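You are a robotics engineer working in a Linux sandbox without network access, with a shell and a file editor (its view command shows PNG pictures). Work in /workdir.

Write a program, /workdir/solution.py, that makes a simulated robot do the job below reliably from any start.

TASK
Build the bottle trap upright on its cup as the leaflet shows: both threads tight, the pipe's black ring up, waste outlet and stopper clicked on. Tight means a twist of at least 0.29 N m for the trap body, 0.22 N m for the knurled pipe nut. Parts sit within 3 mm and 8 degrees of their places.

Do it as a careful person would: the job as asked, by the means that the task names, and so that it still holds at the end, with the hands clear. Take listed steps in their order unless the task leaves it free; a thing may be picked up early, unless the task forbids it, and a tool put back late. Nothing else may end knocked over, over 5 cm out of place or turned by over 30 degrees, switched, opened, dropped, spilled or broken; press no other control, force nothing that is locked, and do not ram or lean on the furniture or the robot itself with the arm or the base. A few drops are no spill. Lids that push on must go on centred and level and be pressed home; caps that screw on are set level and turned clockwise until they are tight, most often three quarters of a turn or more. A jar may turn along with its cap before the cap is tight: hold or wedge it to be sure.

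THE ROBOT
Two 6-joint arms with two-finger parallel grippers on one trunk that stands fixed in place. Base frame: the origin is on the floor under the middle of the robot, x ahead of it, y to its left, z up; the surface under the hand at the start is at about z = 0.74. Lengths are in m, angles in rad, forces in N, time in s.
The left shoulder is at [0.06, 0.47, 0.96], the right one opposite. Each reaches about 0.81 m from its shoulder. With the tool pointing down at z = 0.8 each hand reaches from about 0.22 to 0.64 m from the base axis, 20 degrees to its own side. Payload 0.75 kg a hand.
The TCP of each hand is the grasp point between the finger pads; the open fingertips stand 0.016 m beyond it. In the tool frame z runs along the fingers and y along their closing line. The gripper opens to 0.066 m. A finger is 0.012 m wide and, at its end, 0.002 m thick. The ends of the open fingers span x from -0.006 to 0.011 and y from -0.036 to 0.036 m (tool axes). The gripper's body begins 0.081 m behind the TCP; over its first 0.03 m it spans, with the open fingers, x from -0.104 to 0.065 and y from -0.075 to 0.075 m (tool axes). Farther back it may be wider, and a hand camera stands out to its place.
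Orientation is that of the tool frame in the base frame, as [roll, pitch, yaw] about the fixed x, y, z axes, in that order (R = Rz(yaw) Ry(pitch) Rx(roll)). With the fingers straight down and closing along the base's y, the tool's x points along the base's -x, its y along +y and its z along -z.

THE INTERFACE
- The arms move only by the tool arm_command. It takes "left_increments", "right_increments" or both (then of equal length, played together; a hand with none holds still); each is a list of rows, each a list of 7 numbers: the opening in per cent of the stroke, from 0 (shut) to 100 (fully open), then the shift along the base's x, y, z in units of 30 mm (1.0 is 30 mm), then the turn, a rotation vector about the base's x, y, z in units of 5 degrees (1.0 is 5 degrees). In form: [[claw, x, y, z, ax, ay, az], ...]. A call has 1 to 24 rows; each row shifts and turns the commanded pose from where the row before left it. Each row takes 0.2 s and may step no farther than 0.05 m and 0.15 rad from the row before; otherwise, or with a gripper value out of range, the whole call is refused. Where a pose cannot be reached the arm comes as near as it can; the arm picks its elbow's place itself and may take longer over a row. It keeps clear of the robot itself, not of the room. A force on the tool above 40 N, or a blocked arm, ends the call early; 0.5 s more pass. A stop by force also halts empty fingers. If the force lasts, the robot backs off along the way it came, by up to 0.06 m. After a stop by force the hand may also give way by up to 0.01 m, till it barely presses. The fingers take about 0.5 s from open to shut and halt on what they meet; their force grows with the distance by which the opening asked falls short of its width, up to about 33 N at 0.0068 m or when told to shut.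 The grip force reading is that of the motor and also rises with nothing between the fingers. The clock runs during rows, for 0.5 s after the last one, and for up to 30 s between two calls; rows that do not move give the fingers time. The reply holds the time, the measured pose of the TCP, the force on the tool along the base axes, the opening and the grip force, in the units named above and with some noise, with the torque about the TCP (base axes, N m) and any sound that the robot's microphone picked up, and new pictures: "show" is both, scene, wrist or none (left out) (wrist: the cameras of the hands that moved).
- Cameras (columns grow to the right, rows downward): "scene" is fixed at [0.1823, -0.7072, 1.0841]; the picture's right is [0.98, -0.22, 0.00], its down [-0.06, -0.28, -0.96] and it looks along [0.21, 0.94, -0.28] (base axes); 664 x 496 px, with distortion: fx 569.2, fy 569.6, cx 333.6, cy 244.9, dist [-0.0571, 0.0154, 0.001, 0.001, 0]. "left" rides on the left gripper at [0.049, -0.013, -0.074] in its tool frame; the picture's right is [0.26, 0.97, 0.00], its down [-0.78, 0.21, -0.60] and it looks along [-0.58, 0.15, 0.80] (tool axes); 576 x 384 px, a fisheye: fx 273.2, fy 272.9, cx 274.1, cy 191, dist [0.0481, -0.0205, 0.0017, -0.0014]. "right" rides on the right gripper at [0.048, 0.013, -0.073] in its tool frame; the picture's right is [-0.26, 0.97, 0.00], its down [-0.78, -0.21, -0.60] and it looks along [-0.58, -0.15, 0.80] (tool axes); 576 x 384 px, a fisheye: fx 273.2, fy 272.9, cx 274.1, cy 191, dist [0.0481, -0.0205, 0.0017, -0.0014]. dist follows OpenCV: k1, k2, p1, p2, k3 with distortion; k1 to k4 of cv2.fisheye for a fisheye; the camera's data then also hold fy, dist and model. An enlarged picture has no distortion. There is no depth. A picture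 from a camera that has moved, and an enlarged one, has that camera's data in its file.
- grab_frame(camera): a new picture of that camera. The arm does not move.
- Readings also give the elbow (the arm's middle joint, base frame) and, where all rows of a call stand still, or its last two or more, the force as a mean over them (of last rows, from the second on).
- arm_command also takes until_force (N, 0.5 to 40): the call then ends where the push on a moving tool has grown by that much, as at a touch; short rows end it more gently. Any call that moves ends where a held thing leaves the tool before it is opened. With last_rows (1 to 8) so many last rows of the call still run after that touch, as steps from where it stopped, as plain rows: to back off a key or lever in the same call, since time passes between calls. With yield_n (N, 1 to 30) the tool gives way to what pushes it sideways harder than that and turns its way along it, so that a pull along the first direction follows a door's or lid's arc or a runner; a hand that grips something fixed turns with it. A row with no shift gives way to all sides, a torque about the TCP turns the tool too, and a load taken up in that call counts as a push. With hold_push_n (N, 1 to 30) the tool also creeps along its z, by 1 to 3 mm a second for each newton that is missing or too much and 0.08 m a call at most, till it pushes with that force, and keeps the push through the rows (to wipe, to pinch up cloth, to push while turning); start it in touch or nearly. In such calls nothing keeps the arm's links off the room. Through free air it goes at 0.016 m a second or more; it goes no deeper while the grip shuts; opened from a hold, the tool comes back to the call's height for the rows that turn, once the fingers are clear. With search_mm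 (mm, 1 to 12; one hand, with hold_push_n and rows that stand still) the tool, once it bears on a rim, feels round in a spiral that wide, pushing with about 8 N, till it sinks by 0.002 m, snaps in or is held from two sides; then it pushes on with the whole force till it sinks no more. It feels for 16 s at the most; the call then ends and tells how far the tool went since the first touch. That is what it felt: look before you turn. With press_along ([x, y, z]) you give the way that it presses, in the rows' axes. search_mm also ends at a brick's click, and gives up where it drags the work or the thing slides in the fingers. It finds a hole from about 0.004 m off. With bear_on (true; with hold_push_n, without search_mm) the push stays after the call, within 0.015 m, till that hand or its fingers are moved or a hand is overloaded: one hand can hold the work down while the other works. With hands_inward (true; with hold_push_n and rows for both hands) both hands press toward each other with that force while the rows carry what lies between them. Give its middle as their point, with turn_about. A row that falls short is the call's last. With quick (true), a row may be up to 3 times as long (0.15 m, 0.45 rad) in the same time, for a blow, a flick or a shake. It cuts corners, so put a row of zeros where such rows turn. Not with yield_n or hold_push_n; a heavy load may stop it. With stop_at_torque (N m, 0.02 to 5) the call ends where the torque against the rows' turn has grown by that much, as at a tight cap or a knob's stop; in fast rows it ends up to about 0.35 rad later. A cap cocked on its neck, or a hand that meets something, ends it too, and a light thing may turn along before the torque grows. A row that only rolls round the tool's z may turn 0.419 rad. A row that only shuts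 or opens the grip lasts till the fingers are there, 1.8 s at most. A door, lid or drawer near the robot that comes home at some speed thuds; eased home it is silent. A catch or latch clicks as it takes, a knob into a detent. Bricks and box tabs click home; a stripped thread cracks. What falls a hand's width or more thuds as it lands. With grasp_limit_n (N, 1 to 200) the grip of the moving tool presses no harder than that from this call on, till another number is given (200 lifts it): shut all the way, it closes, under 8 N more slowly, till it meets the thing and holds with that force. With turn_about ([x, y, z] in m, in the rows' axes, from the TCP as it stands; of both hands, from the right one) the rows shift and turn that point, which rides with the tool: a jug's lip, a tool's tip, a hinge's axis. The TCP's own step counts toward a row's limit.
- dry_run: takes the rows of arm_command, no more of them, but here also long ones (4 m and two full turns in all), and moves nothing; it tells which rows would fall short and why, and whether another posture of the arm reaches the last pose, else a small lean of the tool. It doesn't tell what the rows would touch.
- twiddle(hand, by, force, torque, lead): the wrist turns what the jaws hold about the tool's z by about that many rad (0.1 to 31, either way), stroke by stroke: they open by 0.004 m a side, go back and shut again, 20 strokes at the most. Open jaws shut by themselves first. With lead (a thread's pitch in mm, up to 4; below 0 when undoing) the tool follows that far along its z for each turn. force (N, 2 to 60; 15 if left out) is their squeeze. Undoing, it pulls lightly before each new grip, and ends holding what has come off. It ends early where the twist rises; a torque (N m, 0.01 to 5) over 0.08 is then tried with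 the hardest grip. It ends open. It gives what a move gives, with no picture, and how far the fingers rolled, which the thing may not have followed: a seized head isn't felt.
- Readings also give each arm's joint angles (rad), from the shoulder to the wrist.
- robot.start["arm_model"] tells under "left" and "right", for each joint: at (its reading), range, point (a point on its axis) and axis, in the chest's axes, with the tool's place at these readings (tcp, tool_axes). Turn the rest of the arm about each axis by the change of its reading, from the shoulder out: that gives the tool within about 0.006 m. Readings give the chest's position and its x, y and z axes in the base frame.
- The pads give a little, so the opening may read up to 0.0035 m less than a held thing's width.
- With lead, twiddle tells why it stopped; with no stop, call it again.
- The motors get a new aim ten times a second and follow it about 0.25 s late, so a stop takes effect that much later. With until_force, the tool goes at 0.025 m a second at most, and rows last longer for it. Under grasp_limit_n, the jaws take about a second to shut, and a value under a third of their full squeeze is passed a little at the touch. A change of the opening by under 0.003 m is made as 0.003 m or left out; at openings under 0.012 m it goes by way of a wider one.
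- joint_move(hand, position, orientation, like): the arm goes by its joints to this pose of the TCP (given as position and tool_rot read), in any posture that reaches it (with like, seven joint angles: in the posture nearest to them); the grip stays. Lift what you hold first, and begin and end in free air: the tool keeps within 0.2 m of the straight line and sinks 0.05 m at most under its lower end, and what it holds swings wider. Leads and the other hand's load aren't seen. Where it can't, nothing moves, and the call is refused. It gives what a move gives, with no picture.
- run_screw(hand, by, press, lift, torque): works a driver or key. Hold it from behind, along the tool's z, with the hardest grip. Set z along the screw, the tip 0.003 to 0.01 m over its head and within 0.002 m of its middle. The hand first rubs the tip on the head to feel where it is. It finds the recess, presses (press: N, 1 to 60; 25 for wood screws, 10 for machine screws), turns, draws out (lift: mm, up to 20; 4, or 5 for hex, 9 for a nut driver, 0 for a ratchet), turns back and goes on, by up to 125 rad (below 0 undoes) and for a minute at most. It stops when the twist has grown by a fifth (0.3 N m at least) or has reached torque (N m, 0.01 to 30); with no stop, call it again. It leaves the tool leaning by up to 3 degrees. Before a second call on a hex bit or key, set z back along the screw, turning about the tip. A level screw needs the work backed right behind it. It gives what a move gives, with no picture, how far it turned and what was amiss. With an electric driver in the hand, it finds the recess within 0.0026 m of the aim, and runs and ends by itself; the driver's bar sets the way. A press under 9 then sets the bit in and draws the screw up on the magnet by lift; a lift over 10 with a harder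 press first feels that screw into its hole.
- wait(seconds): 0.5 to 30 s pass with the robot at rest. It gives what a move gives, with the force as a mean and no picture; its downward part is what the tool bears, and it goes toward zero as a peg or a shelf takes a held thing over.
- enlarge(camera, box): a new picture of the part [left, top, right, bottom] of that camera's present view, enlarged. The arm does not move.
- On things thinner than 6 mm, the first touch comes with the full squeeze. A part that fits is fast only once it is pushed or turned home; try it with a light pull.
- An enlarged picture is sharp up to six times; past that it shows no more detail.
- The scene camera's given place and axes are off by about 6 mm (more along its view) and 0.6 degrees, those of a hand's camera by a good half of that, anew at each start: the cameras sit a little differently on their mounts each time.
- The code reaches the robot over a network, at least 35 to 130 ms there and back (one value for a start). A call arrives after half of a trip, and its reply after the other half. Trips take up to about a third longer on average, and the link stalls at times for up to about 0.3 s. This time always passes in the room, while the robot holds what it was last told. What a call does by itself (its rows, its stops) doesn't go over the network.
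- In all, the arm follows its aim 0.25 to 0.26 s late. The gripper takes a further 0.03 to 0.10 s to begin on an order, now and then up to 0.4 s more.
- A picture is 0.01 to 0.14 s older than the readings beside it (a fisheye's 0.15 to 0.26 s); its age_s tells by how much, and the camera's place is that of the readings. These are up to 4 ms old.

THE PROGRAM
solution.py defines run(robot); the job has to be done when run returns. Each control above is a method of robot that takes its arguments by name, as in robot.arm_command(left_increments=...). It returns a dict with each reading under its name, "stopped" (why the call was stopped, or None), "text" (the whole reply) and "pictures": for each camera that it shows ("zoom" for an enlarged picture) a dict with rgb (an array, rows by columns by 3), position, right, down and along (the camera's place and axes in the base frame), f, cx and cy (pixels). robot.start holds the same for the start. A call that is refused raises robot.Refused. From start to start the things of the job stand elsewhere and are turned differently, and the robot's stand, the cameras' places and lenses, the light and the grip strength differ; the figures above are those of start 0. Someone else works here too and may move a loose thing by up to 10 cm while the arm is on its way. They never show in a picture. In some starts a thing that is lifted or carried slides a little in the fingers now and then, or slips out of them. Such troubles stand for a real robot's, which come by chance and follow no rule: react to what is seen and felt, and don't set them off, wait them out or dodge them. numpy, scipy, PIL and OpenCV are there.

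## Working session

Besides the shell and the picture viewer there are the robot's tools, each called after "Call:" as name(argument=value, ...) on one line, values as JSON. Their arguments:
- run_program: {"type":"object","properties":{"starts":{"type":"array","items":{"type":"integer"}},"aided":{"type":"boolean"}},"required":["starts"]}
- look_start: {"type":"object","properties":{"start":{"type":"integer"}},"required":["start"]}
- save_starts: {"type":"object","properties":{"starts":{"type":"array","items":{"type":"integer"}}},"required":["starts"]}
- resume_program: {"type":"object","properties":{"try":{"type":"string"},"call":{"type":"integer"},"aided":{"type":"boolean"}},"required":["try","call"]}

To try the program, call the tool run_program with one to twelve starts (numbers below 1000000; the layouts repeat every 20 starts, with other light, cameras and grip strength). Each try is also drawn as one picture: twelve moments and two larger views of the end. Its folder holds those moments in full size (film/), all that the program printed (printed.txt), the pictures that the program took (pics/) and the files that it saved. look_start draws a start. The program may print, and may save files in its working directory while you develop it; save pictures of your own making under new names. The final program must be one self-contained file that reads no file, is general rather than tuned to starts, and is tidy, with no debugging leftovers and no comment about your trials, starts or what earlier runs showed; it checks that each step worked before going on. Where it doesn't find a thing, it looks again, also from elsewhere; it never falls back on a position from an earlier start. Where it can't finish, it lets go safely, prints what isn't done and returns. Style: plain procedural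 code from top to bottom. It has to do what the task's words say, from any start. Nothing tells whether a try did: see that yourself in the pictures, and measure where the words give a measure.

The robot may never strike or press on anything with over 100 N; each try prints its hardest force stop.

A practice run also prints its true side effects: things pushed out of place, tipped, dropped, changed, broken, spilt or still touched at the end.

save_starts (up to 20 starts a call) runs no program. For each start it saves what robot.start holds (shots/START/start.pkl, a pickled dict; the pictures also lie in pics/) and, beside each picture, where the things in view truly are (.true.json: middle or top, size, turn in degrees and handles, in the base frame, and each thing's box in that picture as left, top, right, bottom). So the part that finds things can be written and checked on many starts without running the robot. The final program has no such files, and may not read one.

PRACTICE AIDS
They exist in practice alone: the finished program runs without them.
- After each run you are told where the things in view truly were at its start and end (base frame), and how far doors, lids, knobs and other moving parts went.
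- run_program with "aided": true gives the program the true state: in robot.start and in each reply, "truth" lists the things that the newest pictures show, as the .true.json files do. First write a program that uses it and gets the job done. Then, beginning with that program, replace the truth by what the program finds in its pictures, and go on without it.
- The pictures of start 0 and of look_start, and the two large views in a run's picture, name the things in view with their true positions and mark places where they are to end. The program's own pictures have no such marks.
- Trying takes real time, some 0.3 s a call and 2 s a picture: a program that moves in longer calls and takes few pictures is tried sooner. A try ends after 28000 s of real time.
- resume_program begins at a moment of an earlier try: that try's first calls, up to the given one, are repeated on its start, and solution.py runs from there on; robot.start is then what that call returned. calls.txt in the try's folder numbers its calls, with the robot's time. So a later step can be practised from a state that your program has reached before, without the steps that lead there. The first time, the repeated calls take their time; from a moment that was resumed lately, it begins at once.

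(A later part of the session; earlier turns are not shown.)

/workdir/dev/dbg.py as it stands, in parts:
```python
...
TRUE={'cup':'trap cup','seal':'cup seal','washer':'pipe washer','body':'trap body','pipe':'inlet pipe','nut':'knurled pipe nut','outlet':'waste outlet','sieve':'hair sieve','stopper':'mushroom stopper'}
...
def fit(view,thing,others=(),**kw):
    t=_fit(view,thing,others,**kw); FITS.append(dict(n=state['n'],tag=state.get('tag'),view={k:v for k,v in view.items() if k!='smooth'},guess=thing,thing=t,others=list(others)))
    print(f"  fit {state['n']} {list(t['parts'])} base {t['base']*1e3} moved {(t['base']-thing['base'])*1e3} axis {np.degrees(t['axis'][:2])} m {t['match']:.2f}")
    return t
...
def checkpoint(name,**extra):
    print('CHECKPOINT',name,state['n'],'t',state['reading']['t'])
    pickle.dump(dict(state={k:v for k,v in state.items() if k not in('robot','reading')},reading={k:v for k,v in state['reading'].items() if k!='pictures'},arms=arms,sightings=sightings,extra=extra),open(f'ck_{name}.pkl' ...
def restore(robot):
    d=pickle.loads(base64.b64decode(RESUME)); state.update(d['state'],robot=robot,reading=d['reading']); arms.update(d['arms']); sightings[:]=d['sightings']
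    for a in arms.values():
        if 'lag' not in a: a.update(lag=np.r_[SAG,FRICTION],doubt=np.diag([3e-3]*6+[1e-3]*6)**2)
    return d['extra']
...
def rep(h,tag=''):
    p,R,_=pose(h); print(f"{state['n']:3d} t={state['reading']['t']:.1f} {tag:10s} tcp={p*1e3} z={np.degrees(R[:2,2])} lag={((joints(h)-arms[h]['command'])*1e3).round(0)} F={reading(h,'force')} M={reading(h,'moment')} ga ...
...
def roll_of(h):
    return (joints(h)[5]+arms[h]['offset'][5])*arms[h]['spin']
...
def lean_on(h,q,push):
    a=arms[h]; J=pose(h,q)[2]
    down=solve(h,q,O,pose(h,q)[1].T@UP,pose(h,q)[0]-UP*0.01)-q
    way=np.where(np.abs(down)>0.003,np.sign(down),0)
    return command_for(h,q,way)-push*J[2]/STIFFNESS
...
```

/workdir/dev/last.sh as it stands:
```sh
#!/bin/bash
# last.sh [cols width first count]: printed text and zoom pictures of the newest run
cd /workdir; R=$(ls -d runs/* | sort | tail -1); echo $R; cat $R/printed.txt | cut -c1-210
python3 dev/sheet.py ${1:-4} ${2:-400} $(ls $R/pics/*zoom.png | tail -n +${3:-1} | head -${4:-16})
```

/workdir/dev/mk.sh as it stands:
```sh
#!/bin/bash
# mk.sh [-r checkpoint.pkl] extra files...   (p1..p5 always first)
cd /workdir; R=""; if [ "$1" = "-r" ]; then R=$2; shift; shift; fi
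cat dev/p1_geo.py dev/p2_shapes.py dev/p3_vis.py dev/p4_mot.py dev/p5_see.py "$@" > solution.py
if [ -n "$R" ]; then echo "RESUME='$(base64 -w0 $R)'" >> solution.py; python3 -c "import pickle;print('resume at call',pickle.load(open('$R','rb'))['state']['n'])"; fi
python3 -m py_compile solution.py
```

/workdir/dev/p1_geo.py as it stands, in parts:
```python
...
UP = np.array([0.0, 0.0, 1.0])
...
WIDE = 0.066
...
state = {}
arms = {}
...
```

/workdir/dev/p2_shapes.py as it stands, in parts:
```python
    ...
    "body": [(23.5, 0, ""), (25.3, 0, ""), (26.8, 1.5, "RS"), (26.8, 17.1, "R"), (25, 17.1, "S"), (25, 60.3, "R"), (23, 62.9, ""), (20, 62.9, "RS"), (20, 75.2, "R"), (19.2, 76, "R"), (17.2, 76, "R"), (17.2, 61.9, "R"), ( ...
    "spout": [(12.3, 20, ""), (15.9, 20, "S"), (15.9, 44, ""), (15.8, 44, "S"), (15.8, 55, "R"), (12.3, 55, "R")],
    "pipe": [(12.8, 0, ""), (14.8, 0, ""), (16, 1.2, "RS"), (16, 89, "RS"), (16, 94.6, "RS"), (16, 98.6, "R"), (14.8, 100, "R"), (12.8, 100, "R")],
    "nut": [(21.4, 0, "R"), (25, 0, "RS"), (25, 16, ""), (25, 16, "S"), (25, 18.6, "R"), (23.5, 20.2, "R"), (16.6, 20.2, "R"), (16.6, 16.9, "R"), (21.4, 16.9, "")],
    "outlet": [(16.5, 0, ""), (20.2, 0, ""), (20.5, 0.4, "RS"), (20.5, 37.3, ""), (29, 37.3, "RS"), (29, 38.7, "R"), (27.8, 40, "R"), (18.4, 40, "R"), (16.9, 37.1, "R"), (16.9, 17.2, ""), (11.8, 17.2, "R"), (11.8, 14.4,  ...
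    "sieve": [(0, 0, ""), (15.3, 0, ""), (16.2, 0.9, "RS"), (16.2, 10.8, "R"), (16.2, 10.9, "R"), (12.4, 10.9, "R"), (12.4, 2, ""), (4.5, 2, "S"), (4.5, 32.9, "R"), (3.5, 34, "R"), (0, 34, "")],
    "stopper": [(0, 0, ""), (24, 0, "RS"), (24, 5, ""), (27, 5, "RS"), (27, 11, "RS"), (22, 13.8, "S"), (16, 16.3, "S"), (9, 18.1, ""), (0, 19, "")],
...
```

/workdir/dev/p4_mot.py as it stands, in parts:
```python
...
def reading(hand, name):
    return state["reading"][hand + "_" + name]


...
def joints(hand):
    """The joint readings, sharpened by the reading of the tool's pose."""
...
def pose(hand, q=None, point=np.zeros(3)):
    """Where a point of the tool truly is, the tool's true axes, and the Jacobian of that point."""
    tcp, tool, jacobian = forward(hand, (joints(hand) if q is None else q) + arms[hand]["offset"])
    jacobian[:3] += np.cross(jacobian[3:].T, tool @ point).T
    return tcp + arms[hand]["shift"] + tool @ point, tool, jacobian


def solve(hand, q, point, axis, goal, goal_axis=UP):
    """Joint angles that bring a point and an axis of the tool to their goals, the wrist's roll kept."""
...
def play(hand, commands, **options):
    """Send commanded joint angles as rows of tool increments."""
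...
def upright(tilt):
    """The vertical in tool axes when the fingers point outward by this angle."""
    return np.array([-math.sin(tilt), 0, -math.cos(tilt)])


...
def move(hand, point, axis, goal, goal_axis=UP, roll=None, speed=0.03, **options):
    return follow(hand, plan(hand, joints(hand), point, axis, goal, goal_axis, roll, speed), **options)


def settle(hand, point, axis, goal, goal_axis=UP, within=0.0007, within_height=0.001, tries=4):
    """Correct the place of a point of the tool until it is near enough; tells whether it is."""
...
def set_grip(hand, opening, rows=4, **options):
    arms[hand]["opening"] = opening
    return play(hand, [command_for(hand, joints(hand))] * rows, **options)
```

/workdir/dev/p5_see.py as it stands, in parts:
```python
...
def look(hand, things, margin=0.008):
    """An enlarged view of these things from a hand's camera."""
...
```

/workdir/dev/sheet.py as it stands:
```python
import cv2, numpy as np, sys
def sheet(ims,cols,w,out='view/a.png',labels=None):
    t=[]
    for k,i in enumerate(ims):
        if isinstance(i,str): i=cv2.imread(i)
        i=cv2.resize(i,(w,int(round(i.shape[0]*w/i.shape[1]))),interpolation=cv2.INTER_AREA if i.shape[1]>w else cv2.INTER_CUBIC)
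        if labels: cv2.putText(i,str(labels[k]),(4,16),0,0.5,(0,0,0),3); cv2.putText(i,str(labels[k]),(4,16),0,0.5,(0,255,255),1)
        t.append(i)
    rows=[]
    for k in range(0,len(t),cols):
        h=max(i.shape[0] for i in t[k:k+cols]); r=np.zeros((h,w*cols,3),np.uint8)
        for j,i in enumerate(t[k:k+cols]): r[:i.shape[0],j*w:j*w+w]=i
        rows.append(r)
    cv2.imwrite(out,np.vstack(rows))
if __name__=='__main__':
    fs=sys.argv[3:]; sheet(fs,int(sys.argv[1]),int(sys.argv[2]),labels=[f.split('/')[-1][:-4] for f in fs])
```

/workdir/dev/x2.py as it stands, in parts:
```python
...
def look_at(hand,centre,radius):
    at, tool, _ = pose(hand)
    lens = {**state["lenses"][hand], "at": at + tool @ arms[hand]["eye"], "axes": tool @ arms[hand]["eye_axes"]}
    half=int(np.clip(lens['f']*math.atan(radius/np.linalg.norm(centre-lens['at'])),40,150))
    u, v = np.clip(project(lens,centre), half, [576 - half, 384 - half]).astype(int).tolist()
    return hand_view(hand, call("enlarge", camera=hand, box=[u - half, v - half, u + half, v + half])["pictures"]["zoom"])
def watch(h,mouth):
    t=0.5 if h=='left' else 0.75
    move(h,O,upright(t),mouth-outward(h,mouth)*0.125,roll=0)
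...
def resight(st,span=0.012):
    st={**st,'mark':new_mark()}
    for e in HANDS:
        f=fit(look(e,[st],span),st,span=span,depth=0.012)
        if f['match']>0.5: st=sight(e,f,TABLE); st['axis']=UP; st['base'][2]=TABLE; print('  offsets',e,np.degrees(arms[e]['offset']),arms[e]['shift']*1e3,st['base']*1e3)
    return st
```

```bash
cd /workdir; dev/last.sh 7 280 2 42 | head -130
```

```text
runs/020_start0
  fit 245 ['cup', 'seal', 'body', 'pipe'] base [466.12  99.95 740.12] moved [0.04 2.4  3.64] axis [-0.08 -0.3 ] m 0.67
  fit 247 ['cup', 'seal', 'body', 'pipe'] base [460.22 125.24 738.88] moved [ 1.61 -2.81 -1.12] axis [0.6 0. ] m 0.62
[449.48 111.46 739.34] [array([ 0.89,  0.18,  0.18, -3.63,  1.4 ,  0.87]), array([ 1.47,  0.05, -0.11, -2.9 , -0.54, -5.2 ])]
  fit 248 ['cup', 'seal', 'body', 'pipe'] base [449.38 111.51 739.36] moved [-0.1   0.05  0.02] axis [ 0.75 -0.26] m 0.61
  offsets left [ 0.86  0.18  0.19 -3.63  1.31  0.74] [-0.02 -0.31  0.54] [449.83 111.36 740.  ]
  fit 249 ['cup', 'seal', 'body', 'pipe'] base [451.57 110.85 739.97] moved [ 1.75 -0.52 -0.03] axis [-0.02 -0.25] m 0.70
  offsets right [ 1.45  0.05 -0.1  -2.93 -0.51 -5.19] [0.02 0.32 0.13] [451.49 110.71 740.  ]
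    truth [('cup', [0.454, 0.108], 0.74, 'yaw', 128.0, 'tilt', 0), ('pipe', [0.454, 0.109], 0.809, 'yaw', -62.0, 'tilt', 0)]
  fit 251 ['washer'] base [403.09 353.99 753.81] moved [-5.91  3.99  0.81] axis [ 0.45 -0.34] m 0.83
  fit 253 ['washer'] base [402.83 353.84 752.44] moved [-0.25 -0.15 -1.29] axis [ 0.29 -0.24] m 0.91
  fit 255 ['washer'] base [402.76 353.7  752.33] moved [-0.1  -0.13 -0.16] axis [-0.08  0.42] m 0.70
  err [0.01 1.08 2.29]
257 t=371.5 grip       tcp=[411.79 371.55 770.7 ] z=[-0.1   0.05] lag=[ -6.  29.   3.   4. -12.  -9.] F=[-0.2, -0.5, -0.6] M=[0.0, 0.1, 0.01] gap=0.0027 grip=32.8
  fit 258 ['washer'] base [403.37 355.75 753.16] moved [0.68 2.06 0.75] axis [-0.49 -0.23] m 0.81
259 t=375.4 lifted     tcp=[410.23 370.04 945.  ] z=[0.05 0.22] lag=[ -6.  38.  20.  -1. -19.  -2.] F=[0.1, -0.5, -2.7] M=[-0.03, -0.09, 0.0] gap=0.0027 grip=33.5
  fit 260 ['washer'] base [401.91 354.28 927.2 ] moved [ 0.07 -0.02 -0.19] axis [-0.47 -0.82] m 0.81
held [  3.83 -17.47  17.73] [ 0.24 -0.69]
    truth washer [0.407, 0.35, 0.93] [0.927, 0.933] yaw -104.0 tilt 0
CHECKPOINT washerheld 260 t 375.4
  fit 262 ['washer'] base [450.51 113.03 929.79] moved [0.02 0.02 0.06] axis [-0.5  0.1] m 0.81
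  fit 262 ['cup', 'seal', 'body', 'pipe'] base [448.9  112.21 740.66] moved [-2.59  1.5   0.66] axis [0.33 0.39] m 0.59
    left err [ 0.64 -0.33 20.14] ray [ 0.34 -0.34 -0.88]
  fit 263 ['washer'] base [450.79 108.51 929.38] moved [ 0.3  -4.5  -0.35] axis [0.46 1.15] m 0.80
  fit 263 ['cup', 'seal', 'body', 'pipe'] base [450.85 109.8  740.06] moved [-0.63 -0.91  0.06] axis [0.29 0.22] m 0.84
    right err [-0.93 -1.95 20.32] ray [0.61 0.79 0.08]
    => err [ 0.44 -0.23 20.5 ]  dead reckoning [-1.    2.3  20.73]
    truth [('cup', [0.454, 0.108], 0.74, 'yaw', 128.0, 'tilt', 0), ('washer', [0.455, 0.108], 0.929, 'yaw', -128.0, 'tilt', 1)]
settled False
  fit 269 ['washer'] base [449.05 113.02 910.99] moved [ 0.07 -0.11 -0.35] axis [-0.22  0.47] m 0.91
  fit 269 ['cup', 'seal', 'body', 'pipe'] base [449.73 112.38 743.02] moved [-1.76  1.67  3.02] axis [-0.34  0.5 ] m 0.65
    left err [ 0.31 -0.83 -1.02] ray [ 0.33 -0.33 -0.88]
  fit 270 ['washer'] base [440.46  99.03 910.98] moved [ -8.53 -14.1   -0.36] axis [0.36 0.37] m 0.68
  fit 270 ['cup', 'seal', 'body', 'pipe'] base [450.77 109.18 740.03] moved [-0.72 -1.53  0.03] axis [-0.06  0.03] m 0.68
    right err [-10.13 -10.24   1.95] ray [ 0.6  0.8 -0. ]
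    => err [-1.53  0.33  2.03]  dead reckoning [-2.5   2.42  2.34]
    truth [('cup', [0.454, 0.108], 0.74, 'yaw', 128.0, 'tilt', 0), ('washer', [0.453, 0.108], 0.911, 'yaw', -127.0, 'tilt', 1)]
settled True
275 t=393.7 down 0.001 tcp=[464.56 124.11 927.15] z=[-1.12  0.11] lag=[ -6.  20.  16.   1. -11.  -8.] F=[-1.3, 2.0, -0.3] M=[0.01, -0.01, -0.04] gap=0.0027 grip=33.4
  rel [-0.04 -0.07  1.41]
    truth [('cup', [0.454, 0.108], 0.74, 'yaw', 128.0, 'tilt', 0), ('washer', [0.455, 0.108], 0.909, 'yaw', -127.0, 'tilt', 1)]
    truth [('cup', [0.454, 0.108], 0.74, 'yaw', 128.0, 'tilt', 0), ('pipe', [0.454, 0.109], 0.809, 'yaw', -62.0, 'tilt', 0), ('washer', [0.455, 0.108], 0.866, 'yaw', -126.0, 'tilt', 0)]
  fit 282 ['cup', 'seal', 'body', 'pipe', 'washer'] base [450.13 111.08 740.04] moved [-1.36  0.37  0.04] axis [-0.14  0.21] m 0.63
  offsets left [ 0.88  0.15  0.22 -3.63  1.31  0.7 ] [-0.02 -0.32  0.55] [450.07 111.18 740.  ]
  fit 283 ['cup', 'seal', 'body', 'pipe', 'washer'] base [451.36 110.66 739.9 ] moved [ 1.29 -0.53 -0.1 ] axis [-0.03 -0.36] m 0.67
  offsets right [ 1.53  0.05 -0.11 -2.9  -0.47 -5.25] [0.01 0.33 0.25] [450.63 110.95 740.  ]
CHECKPOINT washeron 283 t 399.4
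solution.py:132: RuntimeWarning: invalid value encountered in divide
  normal = np.stack([step[:, 1], -step[:, 0]], 1) / np.linalg.norm(step, axis=1)[:, None]
  fit 285 ['nut'] base [ 319.23 -126.09  746.03] moved [-0.77 -0.09  1.03] axis [0.23 0.37] m 0.84
  offsets [ 1.53  0.02 -0.09 -2.9  -0.47 -5.25] [ 0.02  0.33 -0.02] [ 319.18 -126.14  745.88]
  fit 287 ['nut'] base [ 319.7 -125.2  745. ] moved [ 0.53  0.94 -0.87] axis [0.07 0.34] m 0.83
  offsets [ 1.53  0.04 -0.1  -2.92 -0.5  -5.22] [0.01 0.33 0.04] [ 319.72 -125.09  745.02]
settled False [-1.52  0.41 10.79]
293 t=415.3 gripped    tcp=[ 313.81 -127.56  765.41] z=[23.31 33.07] lag=[ 1. 19.  1. -5. -0.  3.] F=[0.8, 1.0, 0.5] M=[-0.08, 0.07, 0.06] gap=0.0486 grip=32.9
  fit 294 ['nut'] base [ 316.74 -123.22  745.24] moved [-2.99  1.87  0.23] axis [0.07 0.27] m 0.85
    truth nut [0.317, -0.124, 0.755] [0.745, 0.766] yaw -77.0 tilt 0
295 t=417.1 lifted     tcp=[ 312.21 -128.96  793.74] z=[23.51 32.83] lag=[-3. 32. -2. -4. -8. -5.] F=[2.0, 2.4, -4.3] M=[0.16, -0.12, 0.06] gap=0.0486 grip=33.2
  fit 296 ['nut'] base [ 315.42 -124.51  773.52] moved [ 0.22  0.21 -0.04] axis [-0.11  0.46] m 0.84
held [10.36  0.05 18.21] [-0.08 -0.12  0.08]
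    truth nut [0.316, -0.126, 0.784] [0.773, 0.794] yaw -77.0 tilt 0
CHECKPOINT nutheld 297 t 419.9
  fit 299 ['nut'] base [449.22 111.47 922.62] moved [-0.08 -0.11 -0.01] axis [0.07 0.13] m 0.86
  fit 299 ['cup', 'seal', 'body', 'pipe', 'washer'] base [450.9  108.55 740.38] moved [ 0.28 -2.4   0.38] axis [-0.34  0.71] m 0.62
    right err [-0.67  0.81 13.26] ray [ 0.63  0.68 -0.36]
  fit 300 ['nut'] base [448.25 112.38 922.41] moved [-1.05  0.8  -0.22] axis [ 0.16 -0.55] m 0.76
  fit 300 ['cup', 'seal', 'body', 'pipe', 'washer'] base [449.29 112.02 739.92] moved [-1.34  1.08 -0.08] axis [ 0.11 -0.22] m 0.78
    left err [-1.35  1.01 13.49] ray [ 0.77 -0.62 -0.14]
    => err [-0.87  0.62 13.39]  dead reckoning [-1.33  0.64 13.63]
    truth [('cup', [0.454, 0.108], 0.74, 'yaw', 128.0, 'tilt', 0), ('nut', [0.453, 0.109], 0.922, 'yaw', -77.0, 'tilt', 0)]
settled True
  fit 302 ['nut'] base [450.05 110.72 912.35] moved [ 0.08  0.04 -0.01] axis [-0.13  0.09] m 0.84
  fit 302 ['cup', 'seal', 'body', 'pipe', 'washer'] base [451.82 107.66 740.8 ] moved [ 1.19 -3.28  0.8 ] axis [-0.78  0.7 ] m 0.59
    right err [0.54 0.98 2.57] ray [ 0.63  0.69 -0.36]
  fit 303 ['nut'] base [448.59 111.69 912.18] moved [-1.38  1.02 -0.18] axis [-0.42 -0.13] m 0.77
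  fit 303 ['cup', 'seal', 'body', 'pipe', 'washer'] base [449.71 111.93 740.29] moved [-0.91  0.98  0.29] axis [-0.28  0.01] m 0.83
    left err [-0.31 -0.27  2.89] ray [ 0.76 -0.62 -0.18]
    => err [-0.44 -0.07  3.01]  dead reckoning [-0.66 -0.27  3.36]
    truth [('cup', [0.454, 0.108], 0.74, 'yaw', 128.0, 'tilt', 0), ('nut', [0.454, 0.109], 0.912, 'yaw', -77.0, 'tilt', 0)]
settled True
304 t=429.5 down 0.012 tcp=[447.27 106.59 916.69] z=[22.68 33.55] lag=[ 2. 12. -2.  2.  4. -2.] F=[1.2, 1.5, 2.3] M=[-0.13, 0.04, 0.05] gap=0.0486 grip=33.0
  rel [-0.23  0.41 -0.87]
    truth [('cup', [0.454, 0.108], 0.74, 'yaw', 128.0, 'tilt', 0), ('nut', [0.454, 0.109], 0.896, 'yaw', -77.0, 'tilt', 0)]
306 t=431.4 down 0.022 tcp=[446.75 105.58 905.97] z=[22.62 33.39] lag=[ 3. 10.  3. -3.  6.  6.] F=[1.5, 2.4, 1.7] M=[-0.18, 0.09, 0.0] gap=0.0486 grip=32.4
  rel [-0.72 -0.73 -1.61]
    truth [('cup', [0.454, 0.108], 0.74, 'yaw', 128.0, 'tilt', 0), ('nut', [0.453, 0.108], 0.885, 'yaw', -76.0, 'tilt', 0)]
308 t=433.5 down 0.036 tcp=[446.52 106.83 892.15] z=[22.27 33.53] lag=[ 3. 15. -8.  0. 14. -1.] F=[-0.3, 0.1, 1.2] M=[-0.16, 0.02, -0.03] gap=0.0486 grip=33.1
  rel [-1.07  0.56 -1.44]
    truth [('cup', [0.454, 0.108], 0.74, 'yaw', 128.0, 'tilt', 0), ('nut', [0.453, 0.109], 0.871, 'yaw', -76.0, 'tilt', 0)]
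310 t=435.3 down 0.046 tcp=[449.1  105.63 882.57] z=[22.3  33.52] lag=[  0.  16. -11.   4.  16.  -4.] F=[-0.1, -0.5, 1.9] M=[-0.16, 0.06, 0.02] gap=0.0486 grip=33.1
  rel [ 1.58 -0.68 -1.03]
    truth [('cup', [0.456, 0.107], 0.74, 'yaw', 127.0, 'tilt', 0), ('nut', [0.456, 0.108], 0.862, 'yaw', -76.0, 'tilt', 0)]
    truth [('cup', [0.456, 0.107], 0.74, 'yaw', 127.0, 'tilt', 0), ('pipe', [0.456, 0.107], 0.809, 'yaw', -61.0, 'tilt', 0), ('washer', [0.456, 0.107], 0.866, 'yaw', -125.0, 'tilt', 0), ('nut', [0.456, 0.107], 
CHECKPOINT nuton 315 t 439.9
```

View /workdir/view/a.png

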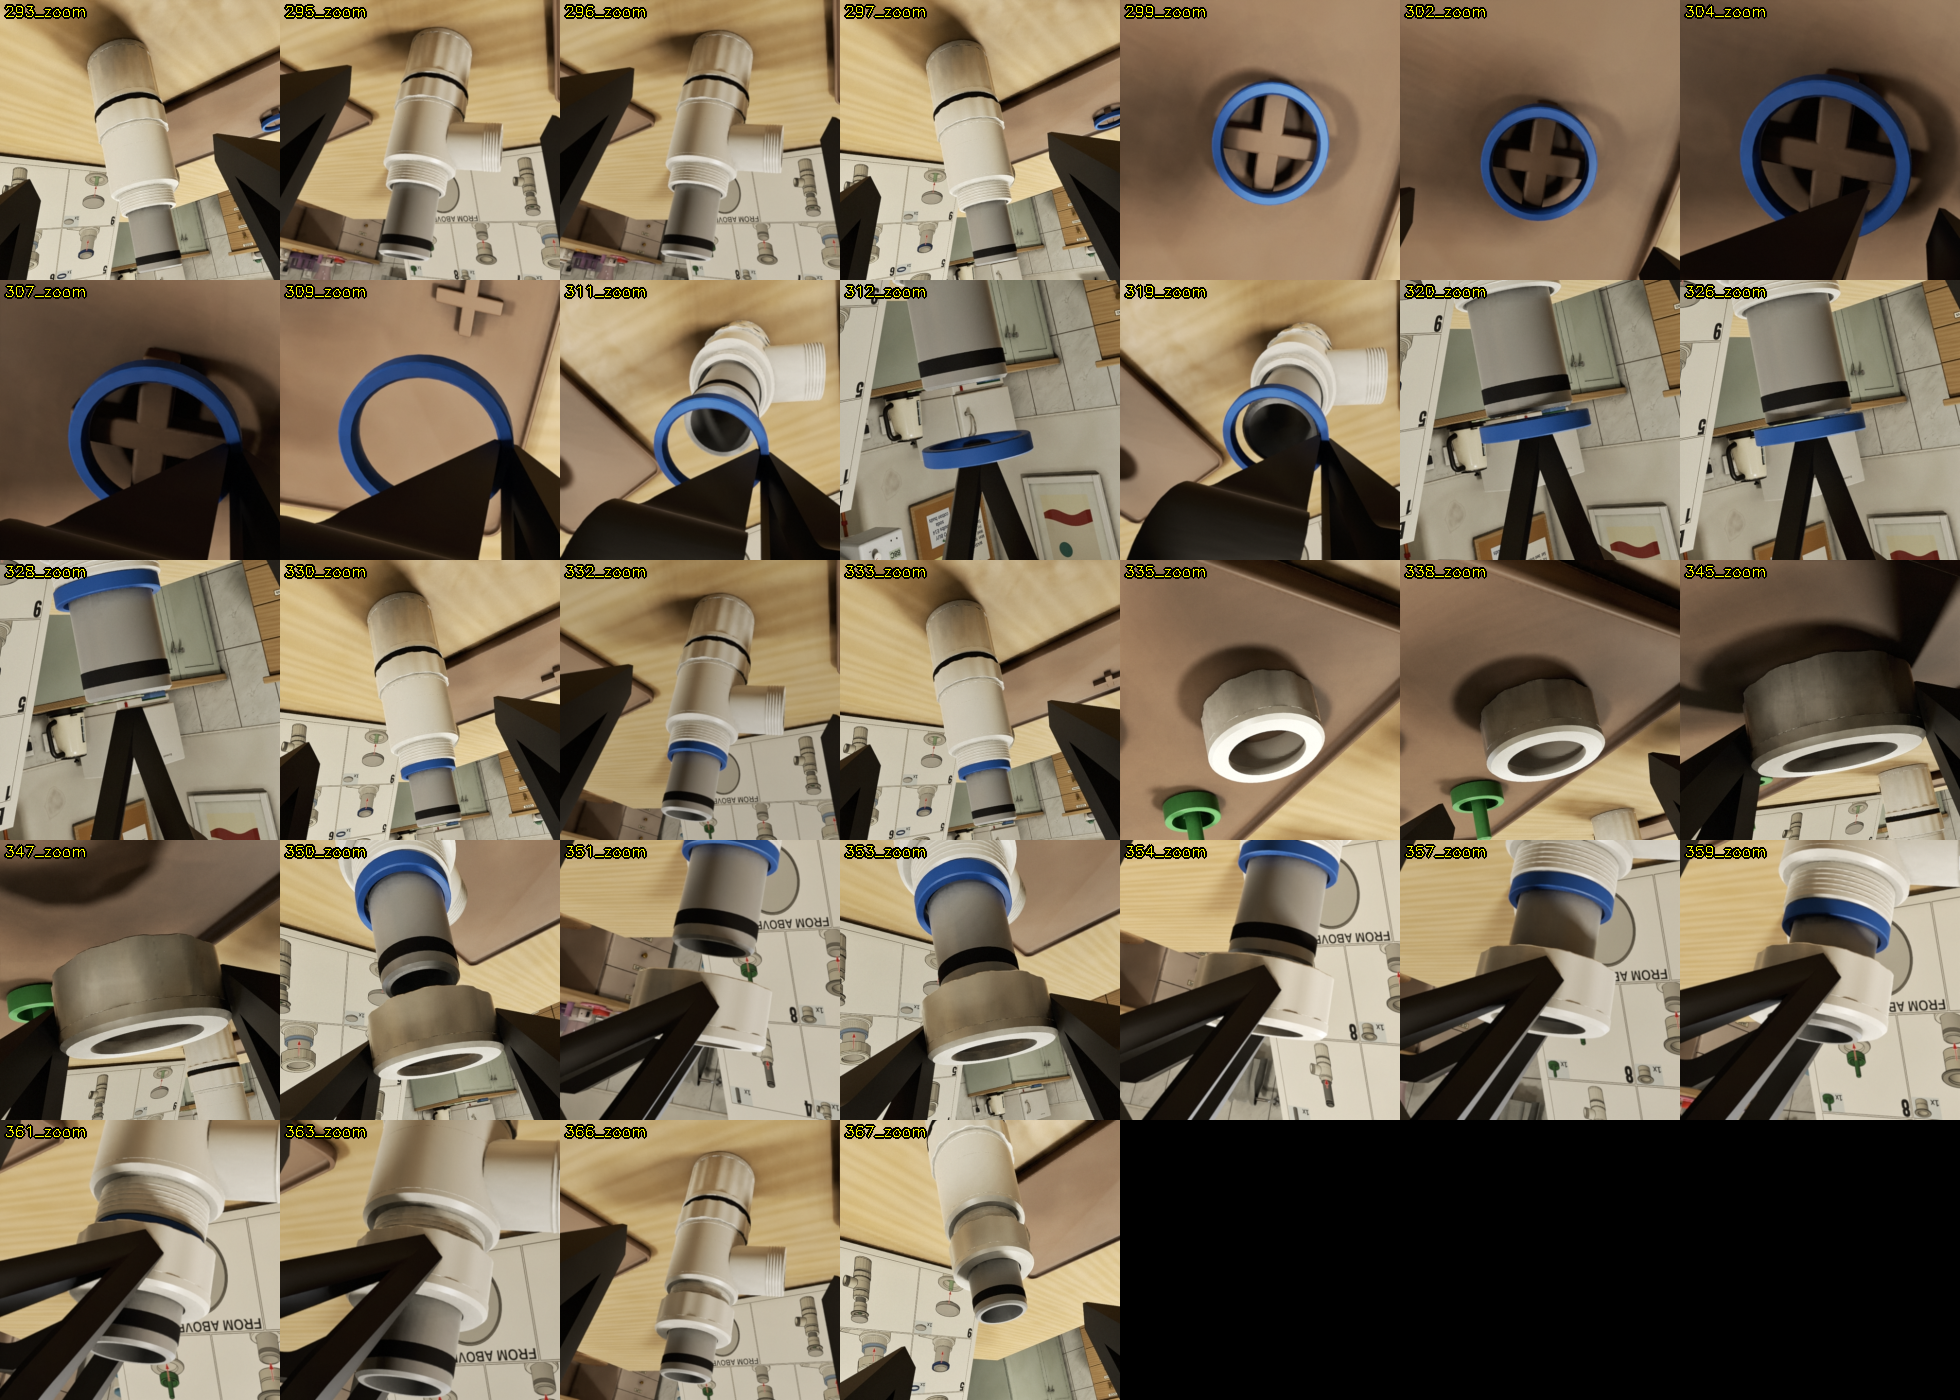

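```bash
cd /workdir
sed -i 's/(25, 0, "RS"), (25, 16, ""), (25, 16, "S"), (25, 18.6, "R")/(25, 0, "RS"), (25, 18.6, "R")/; s/(16.2, 10.8, "R"), (16.2, 10.9, "R")/(16.2, 10.9, "R")/; s/(15.9, 20, "S"), (15.9, 44, ""), (15.8, 44, "S"), (15.8, 55, "R")/(15.9, 20, "S"), (15.9, 55, "R")/' dev/p2_shapes.py
cat > dev/e17.py <<'EOF'
def main(robot):
    ex=restore(robot); h='left'; g='right'; st=ex['st']; a=arms[h]; P=np.array([0.0,0,0.016]); st['parts']['nut']=0.122
    watch(g,st['base']+UP*0.15); st=resight(st)
    def show(tag):
        rep(h,tag); v=look(g,[st]); t=state['truth']
        print('    roll',round(np.degrees(roll_of(h)),1),[(n,t[TRUE[n]]['yaw'],t[TRUE[n]]['foot_top_z'][0],t[TRUE[n]]['tilt']) for n in ('cup','body','pipe','nut')],'rel',(t[TRUE['nut']]['yaw']-t['trap body']['yaw'])%360,t['trap cup']['centre'],round(pose(h,None,P)[0][2]*1e3,2))
        return v
    def nut_height(v):
        low={**st,'spout':None,'parts':{k:z for k,z in st['parts'].items() if k not in('nut','washer')}}; n={'parts':{'nut':0},'base':st['base']+UP*st['parts']['nut'],'axis':UP}
        low=fit(v,low,[n],span=0.005,depth=0.004,lean=0.02); n['base']=low['base']+low['axis']*st['parts']['nut']; n=fit(v,n,[low],span=0.004,depth=0,lean=0.02)
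        print('    nut height',(n['base']-low['base'])*1e3); st['parts']['nut']=(n['base']-low['base'])[2]
    def release(roll):
        set_grip(h,WIDE); st['base'][:2]=pose(h,None,P)[0][:2]; move(h,P,upright(0),st['base']+UP*0.146,speed=0.008)
        move(h,P,upright(0),st['base']+UP*0.146,roll=roll)
    def regrip():
        b={**st,'spout':None}; b=fit(look_at(h,st['base']+UP*0.13,0.05),b,span=0.005,depth=0.005,lean=0.02)
        if b['match']>0.5: st['base'][:2]=(b['base']+b['axis']*0.13)[:2]
        z=st['base']+UP*(st['parts']['nut']+0.004)
        move(h,P,upright(0),z,speed=0.008); print('settled',settle(h,P,upright(0),z),(pose(h,None,P)[0]-z)*1e3)
        set_grip(h,0,5); show('gripped'); assert 0.045<reading(h,'finger_gap')<0.052
        return solve(h,joints(h),P,upright(0),pose(h,None,P)[0])
    def stroke(q,by,push):
        c=lean_on(h,q,push); n=int(by/0.13)+1
        return play(h,[c+np.r_[0,0,0,0,0,a['spin']*by*min(max(j,0),n)/n] for j in range(-1,n+4)])
    at=pose(h)[0]; move(h,P,upright(0),np.r_[at[:2],0.94]); move(h,P,upright(0),st['base']+UP*0.19,roll=-2.9); move(h,P,upright(0),st['base']+UP*0.146,speed=0.015)
    for k in range(5):
        stroke(regrip(),5.8,12); show('turned'); release(-2.9); nut_height(show('back'))
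    checkpoint('nutsnug',st=st)
EOF
dev/mk.sh -r runs/020_start0/ck_nuton.pkl dev/dbg.py dev/x1.py dev/x2.py dev/e17.py
```

```text
resume at call 315
```

Call:
resume_program(try="020_start0", call=315, aided=true)

```text
start 0: the program ran to its end; ended at 647 s after 87 calls; force stops 0; side effects: none; picture: runs/021_start0/film.png
truly, at the start (base frame, m): trap cup middle [0.449, 0.11, 0.77], turned -66.0 degrees; cup seal middle [0.343, 0.283, 0.755], turned -103.0 degrees; inlet pipe middle [0.486, -0.089, 0.795], turned -78.0 degrees; pipe washer middle [0.409, 0.35, 0.756], turned -103.0 degrees; hair sieve middle [0.403, -0.108, 0.762], turned -78.0 degrees; trap body middle [0.51, 0.297, 0.783], turned -103.0 degrees; knurled pipe nut middle [0.32, -0.126, 0.755], turned -78.0 degrees; waste outlet middle [0.46, -0.182, 0.765], turned -78.0 degrees; mushroom stopper middle [0.368, -0.203, 0.755], turned -78.0 degrees; brown waste tray middle [0.407, -0.148, 0.745], turned -78.0 degrees; brown trap tray middle [0.434, 0.303, 0.746], turned -103.0 degrees; bottle trap leaflet middle [0.741, 0.095, 0.873], turned -85.0 degrees
truly, at the end (base frame, m): trap cup middle [0.455, 0.111, 0.77], turned -86.0 degrees; cup seal middle [0.454, 0.111, 0.788], turned -133.0 degrees; inlet pipe middle [0.455, 0.111, 0.859], turned 85.0 degrees; pipe washer middle [0.455, 0.112, 0.869], turned 21.0 degrees; hair sieve middle [0.403, -0.108, 0.762], turned -78.0 degrees; trap body middle [0.443, 0.103, 0.828], turned -145.0 degrees; knurled pipe nut middle [0.455, 0.111, 0.866], turned 70.0 degrees; waste outlet middle [0.46, -0.182, 0.765], turned -78.0 degrees; mushroom stopper middle [0.368, -0.203, 0.755], turned -78.0 degrees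; brown waste tray middle [0.407, -0.148, 0.745], turned -78.0 degrees; brown trap tray middle [0.434, 0.303, 0.746], turned -103.0 degrees; bottle trap leaflet middle [0.741, 0.095, 0.873], turned -85.0 degrees
p=0.048 grip=33.6
    roll -166.3 [('cup', 122.0, 0.74, 0), ('body', 64.0, 0.79, 0), ('pipe', -66.0, 0.809, 0), ('nut', 11.0, 0.856, 0)] rel 307.0 [0.456, 0.107, 0.77] 860.8
380 t=590.0 turned     tcp=[452.52 110.9  870.72] z=[-0.31  0.3 ] lag=[ -6.   5. -11.   0. -17.  18.] F=[4.1, -4.4, 15.0] M=[0.14, 0.04, 0.09] gap=0.048 grip=33.4
    roll 164.8 [('cup', -115.0, 0.74, 0), ('body', -174.0, 0.79, 0), ('pipe', 56.0, 0.809, 0), ('nut', 42.0, 0.856, 0)] rel 216.0 [0.456, 0.108, 0.77] 854.72
386 t=609.4 back       tcp=[452.96 110.77 904.81] z=[ 0.28 -0.19] lag=[ -5.  29.  16.  -1. -19.  -2.] F=[0.8, 0.0, -0.3] M=[0.03, 0.17, 0.03] gap=0.066 grip=0.0
    roll -166.2 [('cup', -115.0, 0.74, 0), ('body', -174.0, 0.79, 0), ('pipe', 56.0, 0.809, 0), ('nut', 42.0, 0.856, 0)] rel 216.0 [0.456, 0.108, 0.77] 888.82
  fit 387 ['cup', 'seal', 'body', 'pipe'] base [452.72 110.13 740.02] moved [ 0.75 -1.48  0.02] axis [-0.19 -0.27] m 0.57
  fit 387 ['nut'] base [453.01 110.26 855.98] moved [ 0.67  0.7  -0.77] axis [-0.22  0.08] m 0.82
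    nut height [  0.29   0.14 115.95]
  fit 388 ['cup', 'seal', 'body', 'pipe', 'washer', 'nut'] base [451.92 111.68 739.46] moved [-0.05  0.08 -0.54] axis [-0.08 -0.25] m 0.64
settled True [-0.04  0.25 -0.22]
391 t=615.1 gripped    tcp=[451.94 111.17 875.71] z=[ 0.17 -0.26] lag=[ -5.  31.  18.   1. -24.  -6.] F=[3.6, -3.7, 3.7] M=[0.17, 0.21, 0.01] gap=0.0486 grip=33.2
    roll -166.5 [('cup', -115.0, 0.74, 0), ('body', -174.0, 0.79, 0), ('pipe', 56.0, 0.809, 0), ('nut', 42.0, 0.856, 0)] rel 216.0 [0.456, 0.108, 0.77] 859.71
395 t=626.9 turned     tcp=[450.92 114.62 867.32] z=[-0.76  0.6 ] lag=[ -9.   4.   5.   2. -22.   9.] F=[1.0, -1.0, 14.9] M=[0.26, 0.04, 0.08] gap=0.0486 grip=32.6
    roll 165.2 [('cup', -86.0, 0.74, 0), ('body', -145.0, 0.79, 0), ('pipe', 85.0, 0.809, 0), ('nut', 70.0, 0.856, 0)] rel 215.0 [0.455, 0.111, 0.77] 851.33
401 t=646.5 back       tcp=[450.03 115.55 899.12] z=[-0.09  0.04] lag=[ -5.  24.  22.  -0. -28.  -1.] F=[0.2, -0.7, -0.2] M=[-0.14, -0.09, 0.01] gap=0.0657 grip=0.0
    roll -166.2 [('cup', -86.0, 0.74, 0), ('body', -145.0, 0.79, 0), ('pipe', 85.0, 0.809, 0), ('nut', 70.0, 0.856, 0)] rel 215.0 [0.455, 0.111, 0.77] 883.12
  fit 402 ['cup', 'seal', 'body', 'pipe'] base [451.53 113.73 740.06] moved [ 2.23 -2.37  0.06] axis [-0.36 -0.42] m 0.53
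  fit 402 ['nut'] base [451.72 113.89 855.94] moved [ 0.93  1.01 -0.07] axis [-0.14  0.21] m 0.87
    nut height [  0.2    0.16 115.88]
CHECKPOINT nutsnug 402 t 646.5
```

```bash
cd /workdir; dev/last.sh 6 300 4 12 | grep -v "^  fit" | head -130
```

```text
runs/021_start0
  offsets left [ 0.93  0.15  0.24 -3.63  1.32  0.77] [-0.02 -0.33  0.64] [451.23 110.06 740.  ]
  offsets right [ 1.57  0.04 -0.1  -2.9  -0.46 -5.26] [0.01 0.34 0.12] [452.05 110.15 740.  ]
settled True [ 0.37 -0.04 -0.68]
325 t=460.4 gripped    tcp=[451.93 110.8  881.17] z=[-0.24  0.25] lag=[ -6.  24.  23.   1. -19.  -5.] F=[2.2, -1.9, -0.8] M=[-0.01, -0.05, 0.02] gap=0.048 grip=33.1
    roll -166.6 [('cup', 127.0, 0.74, 0), ('body', 69.0, 0.79, 0), ('pipe', -61.0, 0.809, 0), ('nut', -76.0, 0.862, 0)] rel 215.0 [0.456, 0.107, 0.77] 865.17
329 t=472.2 turned     tcp=[451.56 110.93 878.47] z=[-0.07  0.28] lag=[ -4. -11.  -3.  -3. -16.  10.] F=[3.4, -3.1, 17.4] M=[0.2, -0.01, 0.03] gap=0.048 grip=32.8
    roll 164.9 [('cup', 126.0, 0.74, 0), ('body', 68.0, 0.79, 0), ('pipe', -62.0, 0.809, 0), ('nut', -48.0, 0.86, 0)] rel 244.0 [0.455, 0.107, 0.77] 862.47
335 t=491.5 back       tcp=[446.02 114.06 904.72] z=[ 0.05 -0.02] lag=[ -4.  32.  23.  -2. -14.  -8.] F=[1.8, -1.3, -2.6] M=[-0.07, -0.07, 0.0] gap=0.066 grip=0.1
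    roll -166.0 [('cup', 126.0, 0.74, 0), ('body', 68.0, 0.79, 0), ('pipe', -62.0, 0.809, 0), ('nut', -48.0, 0.86, 0)] rel 244.0 [0.455, 0.107, 0.77] 888.72
    nut height [  0.27   0.16 120.1 ]
settled True [-0.08 -0.67 -0.6 ]
343 t=501.2 gripped    tcp=[451.6  110.03 879.67] z=[ 0.2  -0.19] lag=[ -5.  23.  22.   1. -17.  -4.] F=[1.2, -2.0, 0.5] M=[0.12, 0.07, -0.01] gap=0.0486 grip=32.7
    roll -167.2 [('cup', 126.0, 0.74, 0), ('body', 68.0, 0.79, 0), ('pipe', -62.0, 0.809, 0), ('nut', -48.0, 0.86, 0)] rel 244.0 [0.456, 0.107, 0.77] 863.67
347 t=513.0 turned     tcp=[452.66 110.09 877.22] z=[0.09 0.1 ] lag=[ -6.  -9.  -1.  -3. -15.  10.] F=[-2.6, 2.2, 15.0] M=[-0.06, -0.17, 0.02] gap=0.0486 grip=32.7
    roll 164.2 [('cup', 125.0, 0.74, 0), ('body', 67.0, 0.79, 0), ('pipe', -63.0, 0.809, 0), ('nut', -19.0, 0.858, 0)] rel 274.0 [0.456, 0.107, 0.77] 861.22
353 t=532.4 back       tcp=[452.04 109.29 905.19] z=[ 0.27 -0.48] lag=[ -5.  22.  22.   2. -20.  -4.] F=[3.4, -2.9, 1.1] M=[0.08, 0.09, 0.01] gap=0.0657 grip=0.1
    roll -166.3 [('cup', 124.0, 0.74, 0), ('body', 66.0, 0.79, 0), ('pipe', -64.0, 0.809, 0), ('nut', -20.0, 0.858, 0)] rel 274.0 [0.456, 0.107, 0.77] 889.19
    nut height [  0.33   0.12 118.23]
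settled True [ 0.39  0.15 -0.69]
358 t=538.3 gripped    tcp=[452.56 109.58 877.9 ] z=[ 0.17 -0.07] lag=[ -5.  24.  22.   1. -23.  -5.] F=[4.7, -4.2, 3.4] M=[0.19, 0.06, -0.01] gap=0.0486 grip=33.3
    roll -166.3 [('cup', 125.0, 0.74, 0), ('body', 67.0, 0.79, 0), ('pipe', -63.0, 0.809, 0), ('nut', -19.0, 0.858, 0)] rel 274.0 [0.456, 0.107, 0.77] 861.9
362 t=550.1 turned     tcp=[453.06 109.94 874.91] z=[-0.02  0.32] lag=[ -5.  -7.   0.  -4. -19.   7.] F=[1.2, -1.5, 15.5] M=[0.09, -0.01, 0.02] gap=0.0486 grip=32.8
    roll 165.3 [('cup', 122.0, 0.74, 0), ('body', 64.0, 0.79, 0), ('pipe', -66.0, 0.809, 0), ('nut', 11.0, 0.856, 0)] rel 307.0 [0.456, 0.107, 0.77] 858.91
368 t=569.1 back       tcp=[452.79 110.11 901.31] z=[ 0.05 -0.17] lag=[ -5.  41.  17.   1. -20.  -2.] F=[3.0, -2.7, -1.3] M=[-0.11, -0.06, -0.02] gap=0.066 grip=0.2
    roll -166.3 [('cup', 122.0, 0.74, 0), ('body', 64.0, 0.79, 0), ('pipe', -66.0, 0.809, 0), ('nut', 11.0, 0.856, 0)] rel 307.0 [0.456, 0.107, 0.77] 885.31
    nut height [  0.32  -0.12 116.73]
settled True [ 0.    0.33 -0.73]
376 t=578.2 gripped    tcp=[451.94 110.65 876.8 ] z=[ 0.04 -0.04] lag=[ -4.  30.  11.   1. -16.  -1.] F=[-1.4, 1.7, -0.3] M=[-0.08, -0.09, -0.01] gap=0.048 grip=33.6
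    roll -166.3 [('cup', 122.0, 0.74, 0), ('body', 64.0, 0.79, 0), ('pipe', -66.0, 0.809, 0), ('nut', 11.0, 0.856, 0)] rel 307.0 [0.456, 0.107, 0.77] 860.8
380 t=590.0 turned     tcp=[452.52 110.9  870.72] z=[-0.31  0.3 ] lag=[ -6.   5. -11.   0. -17.  18.] F=[4.1, -4.4, 15.0] M=[0.14, 0.04, 0.09] gap=0.048 grip=33.4
    roll 164.8 [('cup', -115.0, 0.74, 0), ('body', -174.0, 0.79, 0), ('pipe', 56.0, 0.809, 0), ('nut', 42.0, 0.856, 0)] rel 216.0 [0.456, 0.108, 0.77] 854.72
386 t=609.4 back       tcp=[452.96 110.77 904.81] z=[ 0.28 -0.19] lag=[ -5.  29.  16.  -1. -19.  -2.] F=[0.8, 0.0, -0.3] M=[0.03, 0.17, 0.03] gap=0.066 grip=0.0
    roll -166.2 [('cup', -115.0, 0.74, 0), ('body', -174.0, 0.79, 0), ('pipe', 56.0, 0.809, 0), ('nut', 42.0, 0.856, 0)] rel 216.0 [0.456, 0.108, 0.77] 888.82
    nut height [  0.29   0.14 115.95]
settled True [-0.04  0.25 -0.22]
391 t=615.1 gripped    tcp=[451.94 111.17 875.71] z=[ 0.17 -0.26] lag=[ -5.  31.  18.   1. -24.  -6.] F=[3.6, -3.7, 3.7] M=[0.17, 0.21, 0.01] gap=0.0486 grip=33.2
    roll -166.5 [('cup', -115.0, 0.74, 0), ('body', -174.0, 0.79, 0), ('pipe', 56.0, 0.809, 0), ('nut', 42.0, 0.856, 0)] rel 216.0 [0.456, 0.108, 0.77] 859.71
395 t=626.9 turned     tcp=[450.92 114.62 867.32] z=[-0.76  0.6 ] lag=[ -9.   4.   5.   2. -22.   9.] F=[1.0, -1.0, 14.9] M=[0.26, 0.04, 0.08] gap=0.0486 grip=32.6
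    roll 165.2 [('cup', -86.0, 0.74, 0), ('body', -145.0, 0.79, 0), ('pipe', 85.0, 0.809, 0), ('nut', 70.0, 0.856, 0)] rel 215.0 [0.455, 0.111, 0.77] 851.33
401 t=646.5 back       tcp=[450.03 115.55 899.12] z=[-0.09  0.04] lag=[ -5.  24.  22.  -0. -28.  -1.] F=[0.2, -0.7, -0.2] M=[-0.14, -0.09, 0.01] gap=0.0657 grip=0.0
    roll -166.2 [('cup', -86.0, 0.74, 0), ('body', -145.0, 0.79, 0), ('pipe', 85.0, 0.809, 0), ('nut', 70.0, 0.856, 0)] rel 215.0 [0.455, 0.111, 0.77] 883.12
    nut height [  0.2    0.16 115.88]
CHECKPOINT nutsnug 402 t 646.5
```

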